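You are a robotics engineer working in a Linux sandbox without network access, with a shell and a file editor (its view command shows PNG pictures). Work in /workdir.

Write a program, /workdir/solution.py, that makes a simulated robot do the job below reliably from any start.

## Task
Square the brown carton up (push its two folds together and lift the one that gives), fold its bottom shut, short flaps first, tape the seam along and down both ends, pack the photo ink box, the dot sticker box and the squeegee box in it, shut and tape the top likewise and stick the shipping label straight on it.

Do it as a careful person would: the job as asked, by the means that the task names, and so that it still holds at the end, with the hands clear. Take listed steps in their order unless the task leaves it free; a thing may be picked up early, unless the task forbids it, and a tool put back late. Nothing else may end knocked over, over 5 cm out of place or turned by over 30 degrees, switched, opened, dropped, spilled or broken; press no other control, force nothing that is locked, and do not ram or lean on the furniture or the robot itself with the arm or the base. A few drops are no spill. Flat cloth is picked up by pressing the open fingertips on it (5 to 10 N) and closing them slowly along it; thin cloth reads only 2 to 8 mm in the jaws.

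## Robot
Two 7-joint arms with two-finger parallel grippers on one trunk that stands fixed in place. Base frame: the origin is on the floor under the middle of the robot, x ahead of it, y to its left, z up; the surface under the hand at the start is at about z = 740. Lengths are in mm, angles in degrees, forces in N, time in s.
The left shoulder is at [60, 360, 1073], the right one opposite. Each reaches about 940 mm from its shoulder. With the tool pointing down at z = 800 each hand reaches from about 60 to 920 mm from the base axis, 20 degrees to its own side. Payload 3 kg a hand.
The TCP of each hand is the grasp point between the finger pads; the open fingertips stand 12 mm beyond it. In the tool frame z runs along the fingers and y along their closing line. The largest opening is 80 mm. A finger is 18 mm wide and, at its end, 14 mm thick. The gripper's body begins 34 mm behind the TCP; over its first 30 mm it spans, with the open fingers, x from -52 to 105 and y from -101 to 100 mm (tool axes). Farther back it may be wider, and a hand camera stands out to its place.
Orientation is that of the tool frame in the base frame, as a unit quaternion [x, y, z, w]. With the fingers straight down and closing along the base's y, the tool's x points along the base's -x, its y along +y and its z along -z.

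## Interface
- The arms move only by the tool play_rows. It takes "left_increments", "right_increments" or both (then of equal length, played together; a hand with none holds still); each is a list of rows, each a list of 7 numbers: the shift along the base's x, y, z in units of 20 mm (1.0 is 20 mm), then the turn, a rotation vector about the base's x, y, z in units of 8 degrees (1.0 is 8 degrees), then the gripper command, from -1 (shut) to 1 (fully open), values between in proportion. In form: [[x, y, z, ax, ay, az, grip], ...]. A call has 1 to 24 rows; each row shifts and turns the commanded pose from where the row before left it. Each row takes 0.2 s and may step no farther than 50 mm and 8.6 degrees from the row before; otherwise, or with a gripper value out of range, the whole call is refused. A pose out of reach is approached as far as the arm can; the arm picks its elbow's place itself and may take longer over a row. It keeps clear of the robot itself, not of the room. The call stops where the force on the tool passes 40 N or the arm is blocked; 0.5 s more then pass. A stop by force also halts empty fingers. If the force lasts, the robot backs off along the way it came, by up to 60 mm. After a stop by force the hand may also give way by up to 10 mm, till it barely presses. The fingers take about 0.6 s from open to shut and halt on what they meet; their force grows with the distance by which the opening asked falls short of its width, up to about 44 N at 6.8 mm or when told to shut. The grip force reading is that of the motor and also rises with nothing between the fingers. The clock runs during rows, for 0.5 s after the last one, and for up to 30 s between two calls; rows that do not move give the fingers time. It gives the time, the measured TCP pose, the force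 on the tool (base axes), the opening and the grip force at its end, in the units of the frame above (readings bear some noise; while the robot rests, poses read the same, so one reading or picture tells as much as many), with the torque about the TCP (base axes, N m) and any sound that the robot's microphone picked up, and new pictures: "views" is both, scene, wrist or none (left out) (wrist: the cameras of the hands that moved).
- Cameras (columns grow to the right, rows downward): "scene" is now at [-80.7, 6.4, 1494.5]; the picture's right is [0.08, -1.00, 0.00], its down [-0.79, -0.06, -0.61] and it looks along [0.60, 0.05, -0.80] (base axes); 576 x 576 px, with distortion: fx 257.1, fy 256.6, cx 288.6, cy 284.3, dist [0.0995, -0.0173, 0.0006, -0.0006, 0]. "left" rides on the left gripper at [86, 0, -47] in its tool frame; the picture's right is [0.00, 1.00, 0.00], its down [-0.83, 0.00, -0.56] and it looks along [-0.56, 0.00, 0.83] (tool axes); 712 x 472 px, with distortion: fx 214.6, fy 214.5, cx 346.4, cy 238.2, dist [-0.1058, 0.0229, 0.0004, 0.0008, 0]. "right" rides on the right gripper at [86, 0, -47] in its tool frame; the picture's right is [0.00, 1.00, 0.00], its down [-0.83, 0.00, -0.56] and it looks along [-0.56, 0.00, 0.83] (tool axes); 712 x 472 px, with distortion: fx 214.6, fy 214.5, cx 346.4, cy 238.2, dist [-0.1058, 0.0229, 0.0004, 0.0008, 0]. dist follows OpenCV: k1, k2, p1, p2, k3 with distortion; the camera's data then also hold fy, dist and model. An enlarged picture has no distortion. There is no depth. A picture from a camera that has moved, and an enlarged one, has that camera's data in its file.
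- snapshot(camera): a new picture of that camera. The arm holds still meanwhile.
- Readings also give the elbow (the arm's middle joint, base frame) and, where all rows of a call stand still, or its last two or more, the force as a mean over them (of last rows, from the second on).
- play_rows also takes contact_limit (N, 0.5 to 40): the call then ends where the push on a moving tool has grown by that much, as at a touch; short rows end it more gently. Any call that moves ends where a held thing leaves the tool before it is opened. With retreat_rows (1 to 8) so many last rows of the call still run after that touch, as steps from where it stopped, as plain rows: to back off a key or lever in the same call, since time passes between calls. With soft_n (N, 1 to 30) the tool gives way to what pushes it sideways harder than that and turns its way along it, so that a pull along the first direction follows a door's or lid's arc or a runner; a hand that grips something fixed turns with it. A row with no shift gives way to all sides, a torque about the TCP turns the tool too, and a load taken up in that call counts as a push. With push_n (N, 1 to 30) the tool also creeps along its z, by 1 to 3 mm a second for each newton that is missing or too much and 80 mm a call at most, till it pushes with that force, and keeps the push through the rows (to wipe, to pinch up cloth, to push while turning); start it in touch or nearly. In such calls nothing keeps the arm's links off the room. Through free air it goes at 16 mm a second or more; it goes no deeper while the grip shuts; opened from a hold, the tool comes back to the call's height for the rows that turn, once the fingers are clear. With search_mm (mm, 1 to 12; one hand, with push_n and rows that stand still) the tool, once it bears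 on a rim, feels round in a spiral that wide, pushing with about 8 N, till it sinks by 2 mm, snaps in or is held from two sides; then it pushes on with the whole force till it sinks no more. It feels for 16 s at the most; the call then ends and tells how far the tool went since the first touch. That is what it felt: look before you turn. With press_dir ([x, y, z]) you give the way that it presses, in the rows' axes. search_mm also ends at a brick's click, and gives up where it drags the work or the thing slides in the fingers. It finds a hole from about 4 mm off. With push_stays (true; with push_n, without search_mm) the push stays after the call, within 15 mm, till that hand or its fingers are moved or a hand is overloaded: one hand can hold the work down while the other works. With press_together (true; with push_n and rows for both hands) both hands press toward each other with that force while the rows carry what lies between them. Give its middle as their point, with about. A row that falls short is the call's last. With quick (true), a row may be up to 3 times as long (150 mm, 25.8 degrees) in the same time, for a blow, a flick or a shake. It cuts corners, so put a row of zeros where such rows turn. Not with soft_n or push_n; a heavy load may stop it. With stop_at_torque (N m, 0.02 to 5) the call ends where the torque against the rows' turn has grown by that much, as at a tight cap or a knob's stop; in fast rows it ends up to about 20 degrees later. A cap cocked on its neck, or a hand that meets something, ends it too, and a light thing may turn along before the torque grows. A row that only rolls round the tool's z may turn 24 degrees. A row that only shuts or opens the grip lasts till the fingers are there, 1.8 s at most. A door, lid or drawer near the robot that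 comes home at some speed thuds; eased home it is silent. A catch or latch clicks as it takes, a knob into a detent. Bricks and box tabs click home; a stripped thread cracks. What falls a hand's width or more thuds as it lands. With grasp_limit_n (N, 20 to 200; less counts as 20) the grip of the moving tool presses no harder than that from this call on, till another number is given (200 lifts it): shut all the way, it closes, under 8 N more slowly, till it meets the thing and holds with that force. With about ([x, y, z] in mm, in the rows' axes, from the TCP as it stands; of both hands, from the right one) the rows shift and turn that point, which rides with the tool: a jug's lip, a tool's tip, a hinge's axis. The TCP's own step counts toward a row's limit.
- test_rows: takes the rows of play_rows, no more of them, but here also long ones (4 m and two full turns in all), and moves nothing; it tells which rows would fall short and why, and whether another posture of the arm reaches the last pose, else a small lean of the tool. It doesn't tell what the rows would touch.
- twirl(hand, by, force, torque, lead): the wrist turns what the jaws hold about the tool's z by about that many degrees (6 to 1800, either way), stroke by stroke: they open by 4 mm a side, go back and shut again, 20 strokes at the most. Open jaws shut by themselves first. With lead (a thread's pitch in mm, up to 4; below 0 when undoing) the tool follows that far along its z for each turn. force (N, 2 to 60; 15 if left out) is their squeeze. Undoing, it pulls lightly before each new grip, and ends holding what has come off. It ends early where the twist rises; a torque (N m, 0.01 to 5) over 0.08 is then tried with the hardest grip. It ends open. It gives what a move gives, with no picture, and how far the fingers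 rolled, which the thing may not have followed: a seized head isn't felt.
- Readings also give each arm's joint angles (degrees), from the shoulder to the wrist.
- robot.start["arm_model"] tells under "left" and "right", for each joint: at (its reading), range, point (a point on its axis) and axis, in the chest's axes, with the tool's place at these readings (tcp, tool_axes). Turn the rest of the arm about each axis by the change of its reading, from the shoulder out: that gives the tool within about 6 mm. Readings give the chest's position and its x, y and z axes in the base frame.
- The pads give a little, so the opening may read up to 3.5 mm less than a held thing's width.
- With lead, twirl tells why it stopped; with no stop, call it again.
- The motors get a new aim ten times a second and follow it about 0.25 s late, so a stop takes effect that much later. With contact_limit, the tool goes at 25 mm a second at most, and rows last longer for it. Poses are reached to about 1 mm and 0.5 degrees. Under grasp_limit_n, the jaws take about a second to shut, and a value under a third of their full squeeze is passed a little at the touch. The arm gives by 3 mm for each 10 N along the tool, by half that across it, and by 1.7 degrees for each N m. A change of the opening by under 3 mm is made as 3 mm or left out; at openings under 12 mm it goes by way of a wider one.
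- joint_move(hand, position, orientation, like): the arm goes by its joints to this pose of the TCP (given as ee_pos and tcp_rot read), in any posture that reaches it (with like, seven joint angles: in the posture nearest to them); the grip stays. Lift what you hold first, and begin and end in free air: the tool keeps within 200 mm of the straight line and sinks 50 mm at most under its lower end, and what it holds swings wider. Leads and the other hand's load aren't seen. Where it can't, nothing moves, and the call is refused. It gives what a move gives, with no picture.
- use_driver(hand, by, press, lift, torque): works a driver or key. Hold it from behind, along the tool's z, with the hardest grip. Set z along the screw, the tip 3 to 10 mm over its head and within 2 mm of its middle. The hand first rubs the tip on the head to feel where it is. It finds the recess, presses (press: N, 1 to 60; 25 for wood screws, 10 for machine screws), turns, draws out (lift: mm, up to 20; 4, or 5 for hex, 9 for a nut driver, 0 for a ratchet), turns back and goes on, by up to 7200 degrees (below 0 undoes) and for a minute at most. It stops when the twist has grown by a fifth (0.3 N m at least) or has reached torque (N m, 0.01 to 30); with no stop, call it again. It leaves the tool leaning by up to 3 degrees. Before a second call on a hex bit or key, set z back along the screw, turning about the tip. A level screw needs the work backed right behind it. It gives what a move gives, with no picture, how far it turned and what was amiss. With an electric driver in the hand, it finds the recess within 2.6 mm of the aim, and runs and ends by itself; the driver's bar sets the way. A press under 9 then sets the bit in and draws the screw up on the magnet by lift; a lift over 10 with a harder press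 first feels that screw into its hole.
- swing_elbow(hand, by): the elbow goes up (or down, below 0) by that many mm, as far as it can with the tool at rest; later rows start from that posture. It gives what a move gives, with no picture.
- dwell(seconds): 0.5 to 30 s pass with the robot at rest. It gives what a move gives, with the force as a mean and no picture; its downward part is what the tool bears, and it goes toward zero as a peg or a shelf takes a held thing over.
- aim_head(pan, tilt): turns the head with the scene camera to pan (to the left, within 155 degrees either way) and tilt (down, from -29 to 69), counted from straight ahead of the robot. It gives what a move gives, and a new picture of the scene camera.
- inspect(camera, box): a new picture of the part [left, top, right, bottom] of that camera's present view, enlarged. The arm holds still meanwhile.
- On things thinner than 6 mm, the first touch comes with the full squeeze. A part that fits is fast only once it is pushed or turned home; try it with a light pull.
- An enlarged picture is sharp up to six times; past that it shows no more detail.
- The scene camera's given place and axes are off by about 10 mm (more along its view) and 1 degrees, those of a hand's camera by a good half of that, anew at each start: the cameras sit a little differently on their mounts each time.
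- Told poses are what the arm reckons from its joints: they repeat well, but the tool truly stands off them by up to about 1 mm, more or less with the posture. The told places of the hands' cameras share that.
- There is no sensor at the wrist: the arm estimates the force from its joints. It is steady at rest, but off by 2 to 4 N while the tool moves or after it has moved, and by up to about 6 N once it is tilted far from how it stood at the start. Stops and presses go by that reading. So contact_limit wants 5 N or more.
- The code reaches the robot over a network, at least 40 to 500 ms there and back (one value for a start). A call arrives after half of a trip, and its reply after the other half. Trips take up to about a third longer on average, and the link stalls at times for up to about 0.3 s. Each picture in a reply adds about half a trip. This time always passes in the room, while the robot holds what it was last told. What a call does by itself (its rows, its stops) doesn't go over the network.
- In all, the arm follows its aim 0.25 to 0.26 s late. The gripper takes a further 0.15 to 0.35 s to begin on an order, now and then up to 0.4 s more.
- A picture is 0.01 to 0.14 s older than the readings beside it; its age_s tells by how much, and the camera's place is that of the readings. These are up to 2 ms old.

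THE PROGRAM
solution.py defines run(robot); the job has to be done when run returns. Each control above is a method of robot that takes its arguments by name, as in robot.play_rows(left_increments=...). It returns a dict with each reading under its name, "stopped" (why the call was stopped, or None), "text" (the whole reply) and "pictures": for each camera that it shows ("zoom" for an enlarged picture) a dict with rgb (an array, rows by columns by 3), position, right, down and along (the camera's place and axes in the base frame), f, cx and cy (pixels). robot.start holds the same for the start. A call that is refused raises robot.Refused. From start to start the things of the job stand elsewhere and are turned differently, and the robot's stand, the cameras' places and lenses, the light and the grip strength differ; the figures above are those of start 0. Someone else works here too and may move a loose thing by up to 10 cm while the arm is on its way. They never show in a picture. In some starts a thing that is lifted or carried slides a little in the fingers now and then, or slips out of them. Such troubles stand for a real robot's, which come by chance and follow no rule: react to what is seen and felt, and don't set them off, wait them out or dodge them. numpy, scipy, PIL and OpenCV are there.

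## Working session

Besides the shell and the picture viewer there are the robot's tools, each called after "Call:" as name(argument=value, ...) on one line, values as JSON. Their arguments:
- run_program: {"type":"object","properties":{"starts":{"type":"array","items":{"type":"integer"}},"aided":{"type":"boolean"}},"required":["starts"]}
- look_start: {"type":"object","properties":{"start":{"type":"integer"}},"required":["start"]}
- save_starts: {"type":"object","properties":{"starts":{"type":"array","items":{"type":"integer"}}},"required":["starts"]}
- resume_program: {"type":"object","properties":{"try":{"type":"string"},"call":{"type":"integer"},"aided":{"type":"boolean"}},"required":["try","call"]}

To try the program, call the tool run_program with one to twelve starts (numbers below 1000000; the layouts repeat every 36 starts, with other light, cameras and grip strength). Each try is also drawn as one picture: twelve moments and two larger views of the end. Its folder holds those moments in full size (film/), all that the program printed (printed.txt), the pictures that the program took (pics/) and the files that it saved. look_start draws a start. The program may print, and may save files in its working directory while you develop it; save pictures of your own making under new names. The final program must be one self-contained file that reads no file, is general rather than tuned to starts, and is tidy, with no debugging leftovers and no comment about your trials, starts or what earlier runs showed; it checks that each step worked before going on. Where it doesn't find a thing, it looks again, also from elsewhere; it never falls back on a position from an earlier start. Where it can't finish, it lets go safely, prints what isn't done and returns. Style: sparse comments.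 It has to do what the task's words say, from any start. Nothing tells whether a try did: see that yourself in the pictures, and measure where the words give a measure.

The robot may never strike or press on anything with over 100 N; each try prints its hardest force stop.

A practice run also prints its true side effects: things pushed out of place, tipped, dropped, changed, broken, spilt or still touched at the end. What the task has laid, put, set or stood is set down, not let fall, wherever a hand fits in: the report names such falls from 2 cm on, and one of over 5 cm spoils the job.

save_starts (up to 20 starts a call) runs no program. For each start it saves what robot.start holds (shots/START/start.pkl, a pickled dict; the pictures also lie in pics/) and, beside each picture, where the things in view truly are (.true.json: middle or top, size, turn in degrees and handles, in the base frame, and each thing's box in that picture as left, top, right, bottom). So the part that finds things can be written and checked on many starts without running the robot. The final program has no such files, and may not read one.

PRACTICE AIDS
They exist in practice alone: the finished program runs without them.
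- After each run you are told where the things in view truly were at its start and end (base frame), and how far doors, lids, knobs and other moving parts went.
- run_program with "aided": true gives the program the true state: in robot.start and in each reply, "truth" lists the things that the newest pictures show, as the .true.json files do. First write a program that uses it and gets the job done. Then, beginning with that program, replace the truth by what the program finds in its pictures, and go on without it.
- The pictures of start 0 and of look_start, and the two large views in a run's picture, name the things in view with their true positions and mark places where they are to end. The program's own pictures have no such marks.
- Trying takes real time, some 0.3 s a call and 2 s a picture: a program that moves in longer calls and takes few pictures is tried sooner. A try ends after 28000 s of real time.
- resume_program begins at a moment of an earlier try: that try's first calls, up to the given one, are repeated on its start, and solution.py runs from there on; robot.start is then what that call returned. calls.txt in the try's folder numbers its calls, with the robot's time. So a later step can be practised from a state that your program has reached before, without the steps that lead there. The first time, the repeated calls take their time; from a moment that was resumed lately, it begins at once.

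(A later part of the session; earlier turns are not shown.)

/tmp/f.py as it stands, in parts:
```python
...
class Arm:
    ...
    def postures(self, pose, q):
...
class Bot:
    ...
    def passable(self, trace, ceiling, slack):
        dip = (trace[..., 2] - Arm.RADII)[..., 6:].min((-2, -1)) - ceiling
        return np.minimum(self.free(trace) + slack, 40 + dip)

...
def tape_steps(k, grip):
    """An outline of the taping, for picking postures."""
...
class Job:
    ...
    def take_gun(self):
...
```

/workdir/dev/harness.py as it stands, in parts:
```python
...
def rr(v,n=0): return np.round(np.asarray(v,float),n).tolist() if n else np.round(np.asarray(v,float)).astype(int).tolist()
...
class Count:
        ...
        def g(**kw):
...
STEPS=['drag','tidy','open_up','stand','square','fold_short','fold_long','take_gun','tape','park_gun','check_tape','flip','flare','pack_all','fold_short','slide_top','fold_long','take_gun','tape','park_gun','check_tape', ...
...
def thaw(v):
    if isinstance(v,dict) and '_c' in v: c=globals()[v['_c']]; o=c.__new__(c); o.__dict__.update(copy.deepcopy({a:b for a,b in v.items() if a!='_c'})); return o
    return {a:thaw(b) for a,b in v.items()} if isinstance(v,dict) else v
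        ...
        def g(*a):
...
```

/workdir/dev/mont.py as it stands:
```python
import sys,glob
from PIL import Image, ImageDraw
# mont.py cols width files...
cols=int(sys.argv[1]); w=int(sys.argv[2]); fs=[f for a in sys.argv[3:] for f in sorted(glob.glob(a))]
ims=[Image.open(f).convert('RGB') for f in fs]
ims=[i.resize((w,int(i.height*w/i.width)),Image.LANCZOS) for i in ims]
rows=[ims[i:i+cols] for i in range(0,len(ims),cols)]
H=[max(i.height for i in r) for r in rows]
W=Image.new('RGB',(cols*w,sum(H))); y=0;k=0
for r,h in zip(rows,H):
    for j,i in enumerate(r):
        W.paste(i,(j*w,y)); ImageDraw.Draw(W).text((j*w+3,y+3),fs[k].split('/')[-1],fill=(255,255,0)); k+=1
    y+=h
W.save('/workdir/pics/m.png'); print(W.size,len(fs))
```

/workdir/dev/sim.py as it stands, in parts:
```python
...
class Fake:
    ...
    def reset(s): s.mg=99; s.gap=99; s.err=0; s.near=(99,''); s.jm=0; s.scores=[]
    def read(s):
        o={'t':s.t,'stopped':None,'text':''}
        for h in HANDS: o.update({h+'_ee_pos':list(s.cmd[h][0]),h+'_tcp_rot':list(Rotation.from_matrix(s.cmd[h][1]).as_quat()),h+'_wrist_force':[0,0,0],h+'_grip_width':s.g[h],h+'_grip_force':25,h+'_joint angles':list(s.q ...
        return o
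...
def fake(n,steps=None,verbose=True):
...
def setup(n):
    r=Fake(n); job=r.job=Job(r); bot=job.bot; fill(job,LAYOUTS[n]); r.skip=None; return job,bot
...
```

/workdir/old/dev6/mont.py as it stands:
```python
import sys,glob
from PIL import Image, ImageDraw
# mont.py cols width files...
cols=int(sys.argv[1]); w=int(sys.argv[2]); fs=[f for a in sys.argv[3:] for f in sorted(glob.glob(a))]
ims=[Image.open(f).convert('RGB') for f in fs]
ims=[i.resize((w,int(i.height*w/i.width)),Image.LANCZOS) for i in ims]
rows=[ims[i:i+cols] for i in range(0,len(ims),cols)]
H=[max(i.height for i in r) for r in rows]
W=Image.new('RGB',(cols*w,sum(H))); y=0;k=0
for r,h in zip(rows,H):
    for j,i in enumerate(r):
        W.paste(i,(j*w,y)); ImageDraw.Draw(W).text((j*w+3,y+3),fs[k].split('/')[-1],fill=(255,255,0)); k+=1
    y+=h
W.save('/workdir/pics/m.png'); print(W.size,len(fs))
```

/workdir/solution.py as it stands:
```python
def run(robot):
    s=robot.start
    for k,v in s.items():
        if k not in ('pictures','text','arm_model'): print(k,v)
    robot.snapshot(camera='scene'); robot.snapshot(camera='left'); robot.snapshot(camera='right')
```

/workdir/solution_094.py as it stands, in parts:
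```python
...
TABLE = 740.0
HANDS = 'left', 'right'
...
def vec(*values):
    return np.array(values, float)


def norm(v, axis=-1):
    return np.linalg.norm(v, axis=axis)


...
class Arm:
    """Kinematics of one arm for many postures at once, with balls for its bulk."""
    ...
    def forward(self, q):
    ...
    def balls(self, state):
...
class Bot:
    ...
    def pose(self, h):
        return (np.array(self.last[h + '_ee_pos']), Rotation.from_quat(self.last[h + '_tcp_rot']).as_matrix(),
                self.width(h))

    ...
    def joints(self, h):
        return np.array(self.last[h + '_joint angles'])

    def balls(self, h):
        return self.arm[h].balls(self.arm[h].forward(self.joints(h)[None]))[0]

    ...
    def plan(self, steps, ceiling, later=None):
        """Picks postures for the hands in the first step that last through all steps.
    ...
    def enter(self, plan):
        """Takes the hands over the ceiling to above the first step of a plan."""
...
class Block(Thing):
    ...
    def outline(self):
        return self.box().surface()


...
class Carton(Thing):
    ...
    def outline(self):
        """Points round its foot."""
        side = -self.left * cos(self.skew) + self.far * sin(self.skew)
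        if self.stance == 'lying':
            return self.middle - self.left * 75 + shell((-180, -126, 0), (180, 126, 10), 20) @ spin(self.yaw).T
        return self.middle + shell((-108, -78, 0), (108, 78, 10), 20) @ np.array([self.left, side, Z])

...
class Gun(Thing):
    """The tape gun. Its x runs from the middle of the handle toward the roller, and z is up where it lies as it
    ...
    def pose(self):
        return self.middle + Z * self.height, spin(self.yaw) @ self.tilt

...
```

```bash
cd /workdir && cp solution_094.py solution.py && export OMP_NUM_THREADS=1 OPENBLAS_NUM_THREADS=1 && cat /tmp/g1.txt; ls runs/096_start438/film runs/096_start438/pics; cat > /tmp/g2.py <<'EOF'
LIB=1
exec(open('/workdir/dev/sim.py').read())
globals()['expect']=lambda c,why:None
STATES=pickle.load(open('/tmp/gun_states.pkl','rb'))
def load(a):
    S=STATES[a]; job,bot=setup(a[0]); r=bot.robot; r.skip='gun'; job.__dict__.update(thaw(S['job'])); r.q=copy.deepcopy(S['q']); r.g=dict(S['g'])
    for h in HANDS: r.cmd[h]=[x[0] for x in r.arm[h].forward(r.q[h])[:2]]
    bot.last=r.read(); bot.aim=copy.deepcopy(S['aim']); return job,bot
def gun_points(job,q):
    p,R=job.bot.arm['right'].forward(q)[:2]; g=Gun(vec(0,0,0),0); pts=(g.outline()-g.pose()[0]-Gun.GRIP[0])@Gun.GRIP[1]
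    return p[:,None]+pts[::5]@R.transpose(0,2,1)
def watch(job):
    bot=job.bot; r=bot.robot; jm=r.joint_move; log=[]
    def joint_move(hand,position,orientation,like):
        if hand=='right' and job.grip:
            Q=np.linspace(r.q['right'][0],like,25); P=gun_points(job,Q); L=bot.balls('left')[:-2]
            gap=(norm(P[:,:,None]-L)-Arm.RADII[:-2]).min((1,2)); c=P.mean(1)
            log.append((gap.min(),((c-job.corner)@job.back).min(),c[:,2].max()-TABLE,(P[...,2].min()-TABLE),rr(Q[0]),rr(Q[-1])))
        return jm(hand,position,orientation,like)
    r.joint_move=joint_move; return log
def one(a):
    job,bot=load(a); log=watch(job); out='%d %s'%(a[0],a[1][:3]); enter=bot.enter; sc=[]
    def loud(plan): sc.append(int(plan.score)); plan.score=max(plan.score,0); enter(plan)
    bot.enter=loud
    for name in ('take_gun','tape','park_gun'):
        del log[:]; del sc[:]; bot.robot.reset(); getattr(job,name)()
        if name=='take_gun': out+=' %s q%s'%(sc,rr(bot.joints('right'))); continue
        out+=' | %s s%s m%.0f j%d'%(name[:4],sc,bot.robot.mg,len(log))
        if log: out+=' gap%.0f back%.0f top%.0f'%(min(x[0] for x in log),min(x[1] for x in log),max(x[2] for x in log))+(' ->%s'%log[-1][5] if name=='tape' else '')
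    return out
if __name__=='__main__' and 'LIB2' not in globals():
    from multiprocessing import Pool
    A=[a for a in STATES if STATES[a]]
    for x in Pool(2).imap(one,A): print(x,flush=True)
EOF
time python3 /tmp/g2.py
```

```text
done
runs/096_start438/film:
00_0s.png
01_36s.png
02_73s.png
03_97s.png
04_124s.png
05_158s.png
06_213s.png
07_267s.png
08_335s.png
09_418s.png
10_544s.png
11_614s.png

runs/096_start438/pics:
485_scene.json
485_scene.png
486_left.json
486_left.png
487_right.json
487_right.png
0 inv [20] q[-16, 26, 0, 90, 34, 55, -83] | tape s[14] m17 j3 gap105 back102 top637 ->[-90, 75, 107, 130, -92, 37, -150] | park s[20] m18 j2 gap92 back156 top372
0 upr [20] q[-64, 45, 63, 91, -16, 51, -55] | tape s[17] m21 j1 gap136 back102 top309 ->[-92, 59, 94, 132, -97, 15, -140] | park s[20] m22 j2 gap104 back156 top298
1 inv [20] q[-24, 37, -5, 71, 35, 68, -90] | tape s[14] m17 j3 gap57 back7 top503 ->[67, -72, -70, 139, -80, 30, -158] | park s[17] m18 j2 gap121 back136 top405
1 upr [20] q[-40, 39, 19, 72, 19, 64, -83] | tape s[12] m14 j2 gap163 back79 top310 ->[-112, 74, 100, 142, -94, 25, -153] | park s[17] m15 j2 gap116 back152 top298
2 inv [20] q[-24, 38, -5, 71, 35, 68, -90] | tape s[14] m17 j3 gap57 back6 top503 ->[67, -72, -71, 139, -80, 30, -158] | park s[17] m18 j2 gap121 back136 top405
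2 upr [20] q[-24, 38, -4, 71, 34, 68, -90] | tape s[11] m11 j2 gap110 back21 top512 ->[-115, 75, 100, 144, -94, 26, -154] | park s[17] m13 j2 gap109 back137 top298
3 inv [20] q[-13, 29, 9, 88, 27, 49, -71] | tape s[18] m23 j2 gap101 back129 top367 ->[-70, 63, 97, 116, -85, 27, -151] | park s[14] m15 j2 gap120 back160 top372
3 upr [20] q[-19, 30, 16, 88, 23, 48, -69] | tape s[19] m25 j2 gap116 back128 top309 ->[-68, 62, 88, 118, -96, 19, -143] | park s[14] m15 j2 gap119 back160 top298
4 inv [15] q[-14, 35, -6, 76, 36, 62, -83] | tape s[13] m15 j3 gap107 back102 top607 ->[-87, 79, 106, 124, -90, 39, -157] | park s[4] m4 j0
4 upr [15] q[-17, 35, -1, 76, 33, 61, -82] | tape s[16] m19 j3 gap6 back102 top326 ->[-89, 70, 94, 126, -94, 23, -152] | park s[4] m4 j0
5 inv [20] q[-19, 31, -4, 82, 35, 61, -87] | tape s[14] m7 j3 gap157 back48 top463 ->[79, -70, -74, 132, -83, 29, -157] | park s[20] m28 j2 gap113 back126 top427
5 upr [20] q[-17, 31, -5, 82, 36, 62, -88] | tape s[15] m20 j2 gap141 back90 top309 ->[-101, 67, 96, 135, -94, 20, -150] | park s[20] m20 j2 gap107 back154 top298
6 inv [18, 20] q[-28, 32, 19, 84, 21, 53, -74] | tape s[18] m25 j2 gap109 back88 top367 ->[-68, 63, 93, 107, -73, 25, -167] | park s[19] m19 j2 gap121 back109 top372
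6 upr [18, 20] q[-28, 32, 18, 84, 21, 53, -74] | tape s[16] m16 j2 gap111 back88 top309 ->[-66, 73, 89, 108, -87, 25, -163] | park s[19] m19 j2 gap114 back109 top298
7 inv [20] q[-16, 26, 1, 90, 33, 55, -83] | tape s[14] m17 j3 gap105 back102 top639 ->[-90, 75, 107, 130, -92, 37, -150] | park s[20] m18 j2 gap92 back156 top372
7 upr [20] q[-64, 45, 63, 91, -16, 51, -55] | tape s[17] m21 j1 gap136 back102 top309 ->[-92, 59, 94, 132, -97, 15, -140] | park s[20] m22 j2 gap104 back156 top298
8 inv [20] q[8, 37, -41, 81, 57, 71, -96] | tape s[7] m-4 j2 gap43 back-6 top468 ->[77, -76, -72, 134, -86, 35, -156] | park s[20] m4 j2 gap121 back105 top446
8 upr [20] q[-10, 32, -15, 82, 41, 64, -90] | tape s[15] m20 j2 gap128 back90 top309 ->[-101, 67, 96, 135, -94, 20, -150] | park s[20] m20 j2 gap107 back154 top298
9 inv [10, 20] q[-56, 45, 54, 81, -10, 55, -61] | tape s[17] m22 j2 gap119 back53 top367 ->[-69, 72, 98, 107, -81, 33, -166] | park s[17] m17 j2 gap121 back74 top372
9 upr [10, 20] q[-53, 43, 49, 81, -5, 54, -64] | tape s[15] m19 j1 gap126 back53 top309 ->[-73, 66, 87, 113, -84, 19, -160] | park s[17] m17 j2 gap120 back74 top298
10 inv [20] q[-13, 31, 2, 83, 31, 55, -78] | tape s[17] m19 j3 gap114 back115 top670 ->[-78, 75, 104, 121, -91, 36, -153] | park s[13] m14 j2 gap102 back157 top372
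10 upr [19] q[-17, 31, 7, 83, 28, 54, -76] | tape s[19] m22 j2 gap121 back115 top309 ->[-79, 66, 92, 123, -97, 21, -146] | park s[14] m14 j2 gap31 back104 top328
11 inv [19, 20] q[-16, 37, -13, 74, 40, 68, -90] | tape s[15] m7 j3 gap157 back43 top453 ->[78, -69, -73, 134, -83, 29, -155] | park s[18] m19 j2 gap121 back131 top424
11 upr [19, 20] q[-19, 36, -9, 74, 38, 67, -90] | tape s[12] m17 j2 gap134 back54 top309 ->[-107, 72, 98, 139, -94, 24, -152] | park s[19] m18 j2 gap113 back123 top298
12 inv [19, 20] q[-22, 35, 0, 77, 32, 63, -86] | tape s[14] m17 j2 gap105 back87 top560 ->[-89, 67, 101, 122, -79, 28, -162] | park s[19] m19 j2 gap121 back127 top372
12 upr [19, 20] q[-22, 35, -1, 77, 33, 63, -86] | tape s[13] m16 j2 gap132 back95 top309 ->[-88, 70, 93, 124, -91, 23, -156] | park s[19] m20 j2 gap120 back127 top300
13 inv [20] q[0, 34, -29, 81, 49, 68, -93] | tape s[14] m7 j3 gap47 back21 top482 ->[79, -70, -74, 132, -83, 30, -157] | park s[20] m28 j2 gap101 back126 top432
13 upr [20] q[-33, 31, 15, 83, 24, 58, -82] | tape s[15] m20 j2 gap128 back90 top309 ->[-101, 67, 96, 135, -94, 20, -150] | park s[20] m21 j2 gap107 back154 top298
14 inv [20, 20] q[-25, 33, 12, 80, 25, 56, -77] | tape s[18] m20 j3 gap-10 back114 top413 ->[-77, 74, 101, 115, -86, 34, -161] | park s[13] m13 j2 gap112 back144 top372
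14 upr [20, 20] q[-26, 33, 14, 80, 24, 56, -77] | tape s[16] m17 j2 gap144 back112 top310 ->[-77, 66, 89, 117, -88, 20, -157] | park s[13] m13 j2 gap121 back144 top298
15 inv [20] q[-14, 26, -1, 90, 34, 55, -83] | tape s[14] m17 j3 gap102 back102 top630 ->[-90, 75, 107, 130, -92, 37, -150] | park s[20] m18 j2 gap92 back156 top372
15 upr [20] q[-64, 45, 63, 91, -16, 51, -55] | tape s[17] m21 j1 gap136 back102 top309 ->[-92, 59, 94, 132, -97, 15, -140] | park s[20] m22 j2 gap104 back156 top298
16 inv [20] q[-4, 27, -14, 90, 41, 58, -86] | tape s[17] m20 j2 gap159 back49 top400 ->[74, -55, -71, 138, -79, 18, -149] | park s[20] m29 j1 gap121 back84 top387
16 upr [20] q[-64, 45, 63, 91, -16, 51, -55] | tape s[17] m21 j1 gap123 back83 top309 ->[-95, 63, 95, 133, -97, 18, -143] | park s[18] m19 j1 gap93 back140 top298
17 inv [20] q[-15, 26, 0, 90, 34, 55, -83] | tape s[14] m17 j3 gap104 back102 top635 ->[-90, 75, 107, 130, -92, 37, -150] | park s[20] m18 j2 gap92 back156 top372
17 upr [20] q[-64, 45, 63, 91, -16, 51, -55] | tape s[17] m21 j1 gap136 back102 top309 ->[-92, 59, 94, 132, -97, 15, -140] | park s[20] m22 j2 gap104 back156 top298
18 inv [20] q[-12, 31, 1, 83, 32, 55, -78] | tape s[17] m19 j3 gap113 back115 top666 ->[-78, 75, 104, 121, -91, 36, -153] | park s[13] m14 j2 gap120 back157 top375
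18 upr [19] q[-17, 31, 7, 83, 28, 54, -76] | tape s[19] m22 j2 gap121 back115 top309 ->[-79, 66, 92, 123, -97, 21, -146] | park s[14] m14 j2 gap30 back104 top328
19 inv [20] q[-17, 31, 6, 83, 29, 54, -76] | tape s[11] m19 j2 gap119 back115 top367 ->[-82, 56, 98, 122, -77, 20, -155] | park s[14] m14 j2 gap118 back157 top372
19 upr [19] q[-21, 32, 12, 83, 25, 53, -75] | tape s[19] m22 j2 gap135 back115 top309 ->[-79, 66, 92, 123, -97, 21, -146] | park s[13] m14 j2 gap120 back157 top299
20 inv [15, 20] q[-41, 38, 22, 74, 18, 63, -82] | tape s[13] m18 j2 gap72 back62 top443 ->[-88, 72, 103, 123, -84, 32, -159] | park s[20] m20 j2 gap121 back83 top372
20 upr [15, 20] q[-40, 38, 20, 74, 19, 63, -83] | tape s[14] m18 j2 gap105 back62 top393 ->[-92, 72, 95, 128, -94, 24, -153] | park s[20] m20 j2 gap121 back83 top298
21 inv [19, 20] q[-30, 35, 10, 77, 26, 61, -83] | tape s[17] m10 j3 gap158 back19 top507 ->[83, -65, -78, 127, -77, 25, -162] | park s[19] m19 j2 gap118 back108 top411
21 upr [17, 17] q[-30, 35, 11, 77, 25, 61, -83] | tape s[12] m13 j2 gap148 back63 top309 ->[-95, 59, 91, 129, -85, 13, -155] | park s[18] m19 j2 gap121 back125 top298
22 inv [20] q[-18, 31, -4, 82, 35, 61, -87] | tape s[15] m19 j2 gap160 back3 top443 ->[67, -70, -71, 139, -80, 28, -158] | park s[20] m24 j2 gap121 back99 top402
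22 upr [20] q[-17, 31, -5, 82, 36, 62, -88] | tape s[13] m17 j2 gap131 back54 top309 ->[-108, 71, 99, 139, -95, 24, -151] | park s[20] m18 j2 gap92 back123 top298
23 inv [19, 20] q[-27, 35, 7, 77, 28, 62, -84] | tape s[14] m17 j2 gap4 back102 top408 ->[-89, 67, 101, 122, -79, 28, -162] | park s[19] m19 j2 gap121 back127 top372
23 upr [19, 20] q[-28, 35, 9, 77, 27, 61, -83] | tape s[13] m16 j2 gap147 back98 top309 ->[-88, 70, 93, 124, -91, 22, -156] | park s[19] m19 j2 gap120 back127 top300
24 inv [15, 20] q[-30, 34, 14, 79, 24, 59, -80] | tape s[17] m19 j3 gap6 back79 top417 ->[-79, 76, 102, 115, -85, 35, -163] | park s[18] m19 j2 gap121 back101 top372
24 upr [15, 17] q[-30, 34, 13, 79, 24, 59, -80] | tape s[12] m13 j2 gap132 back79 top309 ->[-80, 68, 90, 118, -86, 20, -159] | park s[18] m19 j2 gap121 back101 top298
25 inv [19, 20] q[-28, 35, 7, 77, 28, 62, -84] | tape s[14] m17 j2 gap5 back102 top409 ->[-89, 67, 101, 122, -79, 28, -162] | park s[19] m19 j2 gap121 back127 top372
25 upr [19, 20] q[-28, 35, 8, 77, 27, 62, -84] | tape s[13] m16 j2 gap147 back98 top309 ->[-88, 70, 93, 124, -91, 23, -156] | park s[19] m20 j2 gap120 back127 top300
26 inv [19, 20] q[-33, 36, 13, 75, 24, 63, -84] | tape s[17] m8 j3 gap158 back59 top508 ->[83, -66, -77, 127, -78, 26, -161] | park s[19] m19 j2 gap103 back149 top426
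26 upr [17, 17] q[-35, 36, 15, 75, 23, 62, -83] | tape s[12] m13 j2 gap156 back103 top309 ->[-97, 59, 92, 130, -85, 13, -155] | park s[18] m19 j2 gap121 back153 top298
27 inv [15] q[-13, 35, -6, 76, 36, 62, -83] | tape s[13] m15 j3 gap106 back102 top605 ->[-87, 79, 106, 124, -90, 38, -157] | park s[4] m4 j0
27 upr [15] q[-17, 35, -1, 76, 33, 61, -82] | tape s[16] m19 j2 gap123 back102 top309 ->[-89, 70, 94, 126, -94, 23, -152] | park s[4] m4 j0
28 inv [19, 20] q[-26, 35, 6, 77, 29, 62, -84] | tape s[15] m17 j2 gap116 back102 top367 ->[-89, 67, 101, 122, -79, 28, -162] | park s[19] m19 j2 gap121 back127 top372
28 upr [17, 17] q[-28, 35, 7, 77, 28, 62, -84] | tape s[12] m13 j2 gap127 back81 top309 ->[-91, 71, 94, 126, -92, 24, -155] | park s[19] m20 j2 gap121 back127 top298
29 inv [15] q[-14, 35, -5, 76, 35, 62, -83] | tape s[8] m9 j3 gap100 back84 top591 ->[-89, 84, 108, 127, -92, 43, -157] | park s[4] m4 j0
29 upr [15] q[-18, 35, 1, 76, 31, 61, -81] | tape s[16] m19 j3 gap11 back102 top332 ->[-89, 70, 94, 126, -94, 23, -152] | park s[4] m4 j0
30 inv [19, 20] q[-22, 36, -4, 74, 34, 66, -88] | tape s[17] m8 j3 gap158 back51 top500 ->[83, -66, -77, 127, -78, 26, -161] | park s[19] m19 j2 gap121 back153 top419
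30 upr [17, 17] q[-21, 36, -5, 74, 35, 66, -89] | tape s[12] m13 j2 gap34 back109 top337 ->[-96, 59, 92, 130, -85, 13, -155] | park s[18] m19 j2 gap121 back153 top298
31 inv [19, 20] q[-22, 35, 0, 77, 32, 63, -86] | tape s[15] m17 j2 gap105 back87 top560 ->[-89, 67, 101, 122, -79, 28, -162] | park s[19] m19 j2 gap121 back127 top372
31 upr [19, 20] q[-22, 35, -1, 77, 33, 63, -86] | tape s[13] m16 j2 gap147 back98 top309 ->[-88, 70, 93, 124, -91, 23, -156] | park s[19] m20 j2 gap121 back127 top298
32 inv [19, 20] q[-26, 36, 2, 74, 31, 65, -87] | tape s[17] m8 j3 gap158 back54 top504 ->[83, -66, -77, 127, -78, 26, -161] | park s[18] m19 j2 gap116 back150 top417
32 upr [17, 17] q[-26, 36, 2, 74, 31, 65, -87] | tape s[12] m13 j2 gap156 back104 top309 ->[-96, 59, 92, 130, -85, 13, -155] | park s[18] m19 j2 gap121 back153 top298
33 inv [19, 20] q[-21, 36, -5, 74, 35, 66, -89] | tape s[17] m8 j3 gap158 back50 top499 ->[83, -66, -77, 127, -78, 26, -161] | park s[18] m19 j2 gap119 back152 top412
33 upr [17, 17] q[-20, 36, -7, 74, 36, 66, -89] | tape s[9] m13 j2 gap168 back33 top312 ->[-80, 24, 66, 114, -118, -22, -99] | park s[19] m19 j1 gap121 back149 top298
34 inv [19, 20] q[-27, 35, 7, 77, 28, 62, -84] | tape s[15] m17 j2 gap116 back102 top367 ->[-89, 67, 101, 122, -79, 28, -162] | park s[19] m19 j2 gap121 back127 top372
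34 upr [19, 20] q[-28, 35, 7, 77, 28, 62, -84] | tape s[13] m16 j2 gap132 back94 top309 ->[-88, 70, 93, 124, -91, 23, -156] | park s[19] m20 j2 gap120 back127 top300
35 inv [20] q[-17, 23, 9, 96, 30, 49, -76] | tape s[16] m18 j3 gap107 back116 top686 ->[-79, 75, 106, 127, -96, 39, -145] | park s[20] m19 j2 gap-17 back158 top420
35 upr [20] q[-25, 24, 18, 96, 25, 48, -74] | tape s[17] m23 j1 gap164 back116 top309 ->[-78, 31, 81, 124, -99, -6, -120] | park s[20] m21 j1 gap110 back158 top298
real	1m55.373s
user	3m41.329s
sys	0m1.572s
```

```bash
cd /workdir && export OMP_NUM_THREADS=1 OPENBLAS_NUM_THREADS=1 && cat > /tmp/g3.py <<'EOF'
LIB2=1
exec(open('/tmp/g2.py').read())
job,bot=load((6,'upright')); r=bot.robot; job.take_gun()
ql=np.array([[-21.0, 68.8, 61.4, 97.1, -19.3, 31.7, -72.0]]); arm=bot.arm['left']; L=arm.balls(arm.forward(ql))[0]
q0=bot.joints('right'); q1=vec(-63.3, 62.8, 82.4, 105.2, -75.9, 18.9, -164.8); print(rr(q0),rr(bot.aim['right'][0]),bot.arm['right'].low,bot.arm['right'].high)
print('tape start',rr(tape_steps(job.carton,job.grip)[0]['right'][0]),job.ceiling)
Q=np.linspace(q0,q1,21); P=gun_points(job,Q); A=bot.arm['right']; st=A.forward(Q); B=A.balls(st)
for i in range(21):
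    d=(norm(P[i][:,None]-L[:-2])-Arm.RADII[:-2]).min(0); e=(norm(B[i,-2:,None]-L[:-2])-Arm.RADII[:-2]-Arm.RADII[-2:,None]).min()
    print(i,rr(st[0][i]),'roller',rr(B[i,-1]),'gap %.0f'%d.min(),d.argmin(),'ballgap %.0f'%e,'low %.0f'%(P[i,:,2].min()-TABLE))
print(rr(L[-10:]))
EOF
python3 /tmp/g3.py; python3 dev/mont.py 3 530 runs/096_start438/pics/*.png runs/094_start438/pics/47[456]*.png
```

```text
[-28, 32, 18, 84, 21, 53, -74] [801, -473, 1049] [-159.  -94. -159.   11. -159.  -28. -204.] [159.  94. 159. 169. 159. 174. 114.]
tape start [772, -271, 1065] 894.75
0 [801, -473, 1049] roller [955, -341, 1049] gap 317 18 ballgap 326 low 279
1 [800, -468, 1027] roller [938, -320, 1021] gap 290 18 ballgap 306 low 250
2 [799, -462, 1008] roller [919, -300, 995] gap 267 18 ballgap 289 low 222
3 [798, -456, 991] roller [899, -281, 971] gap 248 18 ballgap 264 low 198
4 [797, -448, 977] roller [877, -263, 950] gap 219 18 ballgap 234 low 176
5 [797, -439, 965] roller [854, -247, 931] gap 196 18 ballgap 207 low 157
6 [797, -429, 955] roller [831, -233, 914] gap 178 21 ballgap 183 low 141
7 [797, -418, 948] roller [808, -221, 900] gap 157 21 ballgap 163 low 127
8 [798, -406, 944] roller [787, -212, 887] gap 143 21 ballgap 143 low 115
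9 [799, -394, 943] roller [767, -205, 877] gap 128 21 ballgap 125 low 105
10 [800, -381, 945] roller [749, -200, 868] gap 111 21 ballgap 112 low 98
11 [801, -368, 949] roller [734, -198, 862] gap 100 21 ballgap 104 low 93
12 [803, -355, 956] roller [722, -198, 857] gap 96 21 ballgap 99 low 91
13 [804, -342, 967] roller [714, -199, 854] gap 97 21 ballgap 99 low 89
14 [804, -329, 980] roller [709, -202, 854] gap 102 21 ballgap 100 low 88
15 [804, -317, 996] roller [709, -207, 856] gap 110 21 ballgap 104 low 90
16 [803, -306, 1015] roller [712, -212, 860] gap 118 21 ballgap 110 low 95
17 [801, -295, 1037] roller [719, -218, 868] gap 128 21 ballgap 118 low 104
18 [797, -286, 1061] roller [730, -225, 880] gap 140 21 ballgap 128 low 118
19 [793, -279, 1087] roller [743, -233, 896] gap 154 21 ballgap 141 low 136
20 [786, -272, 1115] roller [759, -241, 917] gap 171 21 ballgap 158 low 160
[[579, 2, 911], [628, -6, 910], [677, -15, 910], [726, -24, 910], [663, 50, 845], [648, -37, 934], [673, -56, 869], [618, -46, 869], [662, 45, 967], [662, 45, 967]]
(1590, 1060) 6
```

View /workdir/pics/m.png

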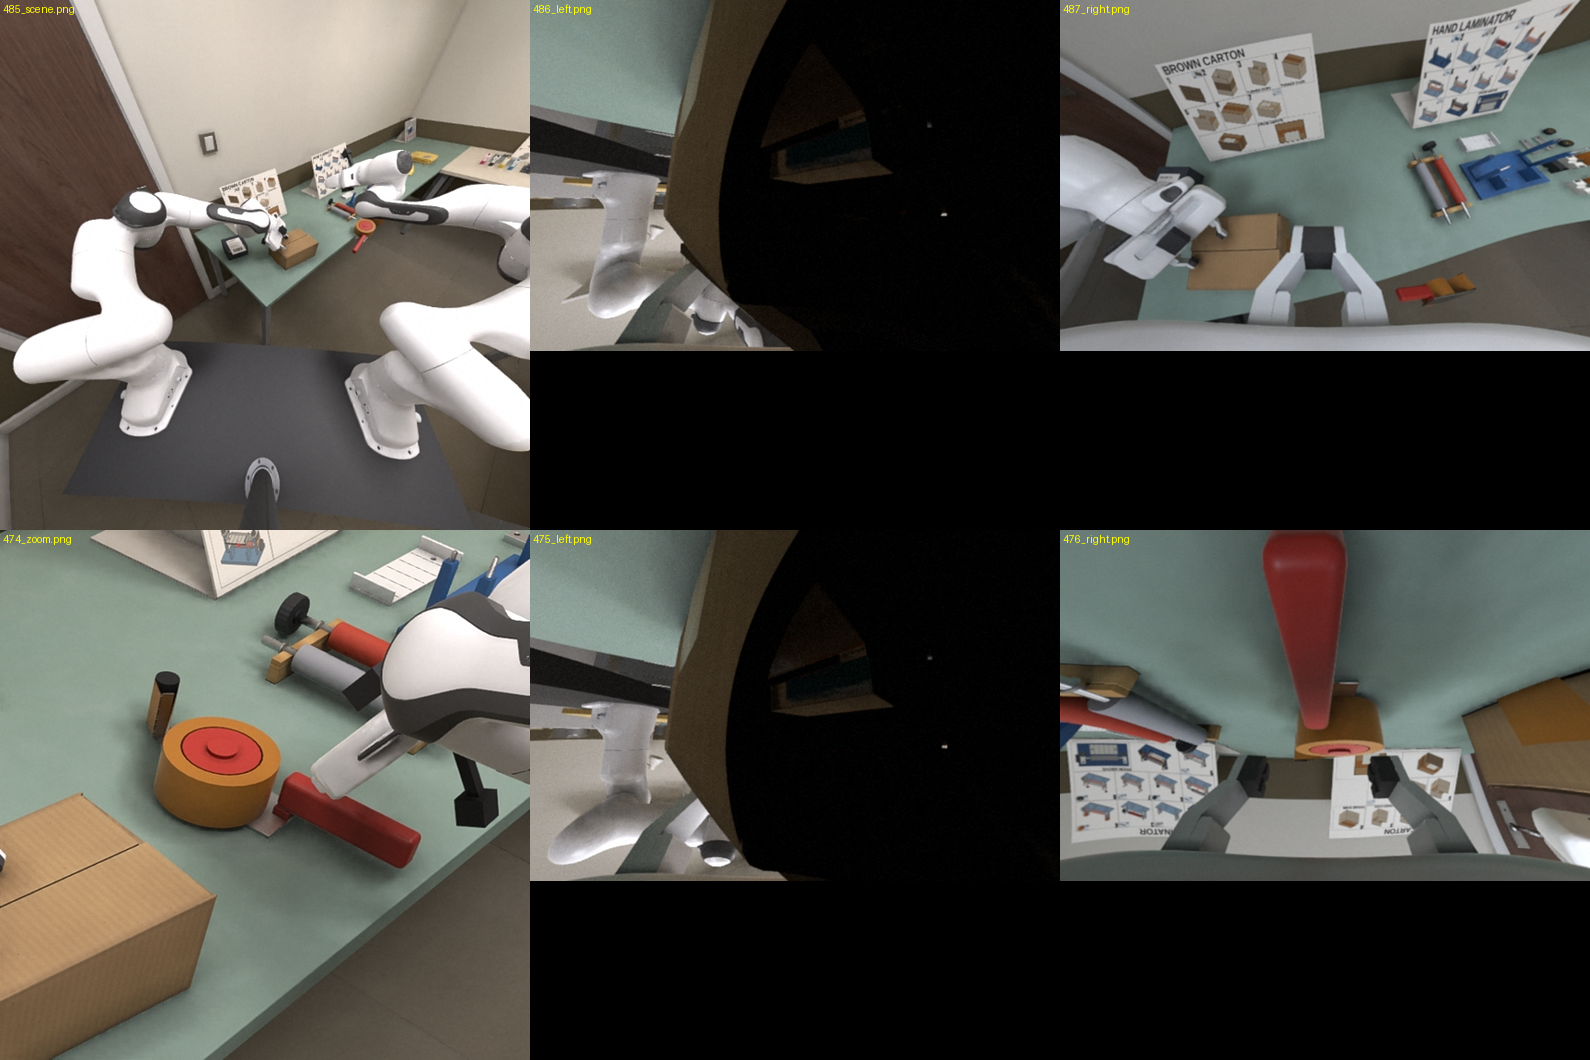

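```bash
cd /workdir && export OMP_NUM_THREADS=1 OPENBLAS_NUM_THREADS=1 && cat > /tmp/g4.py <<'EOF'
LIB2=1
exec(open('/tmp/g2.py').read())
job,bot=load((6,'upright')); r=bot.robot; job.take_gun(); A=bot.arm['right']
q1=vec(-63.3, 62.8, 82.4, 105.2, -75.9, 18.9, -164.8)
for q0 in sorted(A.postures(bot.aim['right'],bot.joints('right')),key=lambda q:q[0]):
    if q0[1]<0 or abs(q0[4])>100: continue
    Q=np.linspace(q0,q1,11); st=A.forward(Q); B=A.balls(st); P=gun_points(job,Q)
    print(rr(q0),'passable %.0f'%bot.passable(B,job.ceiling,0),'low %.0f'%(P[...,2].min()-TABLE),'mid %.0f'%norm(st[0][5]-(st[0][0]+st[0][-1])/2))
EOF
python3 /tmp/g4.py & cat > /tmp/g5.py <<'EOF'
LIB=1
exec(open('/workdir/dev/sim.py').read())
jm=Fake.joint_move
def j(s,hand,position,orientation,like):
    if s.job.grip: print('   JM',rr(s.q[hand][0]),rr(like),rr(position))
    return jm(s,hand,position,orientation,like)
Fake.joint_move=j
fake(6,STEPS[:20])
EOF
python3 /tmp/g5.py | cut -c1-170; wait; python3 dev/mont.py 3 530 runs/094_start438/pics/47[0-2]*.png runs/094_start438/film/0[789]*.png
```

```text
[-64, 69, 84, 82, -50, 63, -39] passable 37 low 160 mid 30
[-64, 82, 97, 80, -67, 73, -34] passable 37 low 160 mid 31
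[-63, 59, 74, 83, -36, 57, -45] passable 37 low 157 mid 34
[-59, 51, 66, 84, -24, 54, -50] passable 36 low 153 mid 41
[-54, 44, 56, 84, -11, 52, -57] passable 30 low 147 mid 53
[-49, 40, 47, 85, -2, 51, -62] passable 24 low 137 mid 69
[-43, 36, 38, 85, 7, 51, -67] passable 10 low 124 mid 89
[-34, 33, 27, 84, 16, 52, -71] passable -9 low 105 mid 117
[-28, 32, 18, 84, 21, 53, -74] passable -26 low 88 mid 138
[-21, 31, 10, 84, 27, 55, -77] passable -44 low 69 mid 161
[-14, 31, 1, 83, 32, 56, -80] passable -68 low 46 mid 187
[-5, 31, -12, 83, 40, 59, -83] passable -100 low 14 mid 224
[3, 33, -22, 82, 45, 61, -85] passable -125 low -11 mid 254
[8, 34, -30, 82, 50, 63, -87] passable -147 low -32 mid 281
[14, 37, -38, 81, 55, 66, -89] passable -170 low -53 mid 310
[21, 42, -51, 81, 64, 71, -91] passable -209 low -90 mid 362
[27, 47, -62, 80, 73, 77, -93] passable -243 low -123 mid 415
drag[20 m44 g79 e0 lpho29 j0] t10 cpu1.0 [23, 46, 18, 92, -16, 37, -10] [9, 42, -3, 94, 3, 44, 61]
tidy[(re:squ 17 (rake[-57, -70] m17 g80 e0 ltable37 j0] t26 cpu2.3 [14, 55, 7, 83, -74, 1, -113] [-12, -20, -11, 143, 5, 50, -50]
open_up[17 m25 g99 e0 ltable3 j0] t54 cpu1.2 [21, 36, 18, 101, -12, 36, -12] [5, 55, -13, 69, 9, 55, 50]
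stand[8 m12 g99 e0 rtable4 j1] t79 cpu1.2 [-6, -46, 1, 150, -1, 61, 6] [54, 32, -42, 84, 22, 73, 66]
square[20 7 m7 g40 e0 99 j2] t111 cpu2.6 [24, 8, 18, 123, 13, 23, -27] [-3, 57, 32, 42, 0, 94, -106]
fold_short[20 m16 g46 e0 99 j0] t122 cpu1.2 [24, 10, 8, 115, 4, 46, 64] [-3, 31, 15, 81, 1, 72, -23]
fold_long[19 m31 g46 e0 99 j2] t156 cpu1.8 [-28, 66, 69, 102, -24, 37, -66] [-5, 8, 16, 110, 3, 51, -25]
take_gun[19 20 m19 g99 e0 rtable17 j0] t191 cpu1.1 [-28, 66, 69, 102, -24, 37, -66] [-38, 34, 32, 84, 12, 52, -69]
   JM [-38, 34, 32, 84, 12, 52, -69] [-63, 59, 74, 83, -36, 57, -45] [801, -473, 1049]
   JM [-63, 59, 74, 83, -36, 57, -45] [-67, 71, 97, 107, -82, 32, -164] [762, -260, 1192]
tape[19 m24 g42 e0 99 j2] t246 cpu1.3 [-44, 59, 82, 100, -20, 69, -84] [-63, 64, 102, 119, -103, 38, -136]
   JM [-63, 64, 102, 119, -103, 38, -136] [-58, 60, 70, 82, -35, 54, -45] [815, -456, 1019]
   JM [-58, 60, 70, 82, -35, 54, -45] [-46, 43, 45, 84, -4, 48, -61] [815, -456, 1019]
park_gun[19 m19 g99 e0 rtable25 j2] t265 cpu0.6 [-44, 59, 82, 100, -20, 69, -84] [-32, 61, 38, 72, -9, 40, -58]
check_tape[20 m35 g99 e0 99 j0] t271 cpu0.9 [-48, 17, 80, 128, -17, 36, -15] [-28, 48, 51, 71, -21, 80, -105]
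flip[18 m18 g99 e0 gun37 j1] t299 cpu2.5 [30, 19, 13, 116, 131, 12, 36] [-24, 61, 29, 52, 17, 104, 55]
flare[17 20 20 m18 g47 e0 gun57 j1] t343 cpu2.6 [19, -48, -18, 149, -19, 64, 21] [-19, 50, 54, 77, -27, 63, -93]
pack_all[20 15 20 20 19 20 20 10 20 m10 g99 e0 rlab12 j4] t439 cpu5.5 [19, -48, -18, 149, -19, 64, 21] [-41, 22, 58, 122, -24, 35, -183]
fold_short[20 m22 g42 e0 gun58 j0] t452 cpu0.9 [40, 22, 0, 109, 4, 40, 71] [-14, 31, 19, 93, -1, 62, -30]
slide_top[20 m27 g99 e0 gun35 j1] t469 cpu1.1 [43, 16, -7, 123, 95, 16, 71] [-7, 54, 13, 58, 26, 93, 55]
fold_long[15 m31 g46 e0 llab43 j2] t505 cpu1.7 [-19, 66, 58, 97, -12, 32, -78] [-10, 14, 19, 114, 0, 42, -25]
take_gun[20 m27 g99 e0 rtable25 j0] t518 cpu0.4 [-19, 66, 58, 97, -12, 32, -78] [-37, 34, 30, 84, 13, 52, -70]
   JM [-37, 34, 30, 84, 13, 52, -70] [-54, 44, 56, 84, -11, 52, -57] [801, -473, 1049]
   JM [-54, 44, 56, 84, -11, 52, -57] [-66, 65, 85, 108, -80, 18, -164] [772, -271, 1118]
tape[15 m22 g32 e0 rtable69 j2] t573 cpu1.3 [-36, 54, 68, 100, -11, 61, -93] [-62, 61, 92, 120, -113, 29, -127]
   JM [-62, 60, 92, 120, -112, 29, -128] [-62, 49, 87, 118, -109, 19, -122] [678, -126, 1122]
   JM [-62, 49, 87, 118, -109, 19, -122] [-46, 43, 45, 84, -4, 48, -61] [815, -456, 1019]
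park_gun[19 m19 g99 e0 rtable25 j2] t592 cpu0.6 [-36, 54, 68, 100, -11, 61, -93] [-32, 61, 38, 72, -9, 40, -58]
(1590, 861) 6
```

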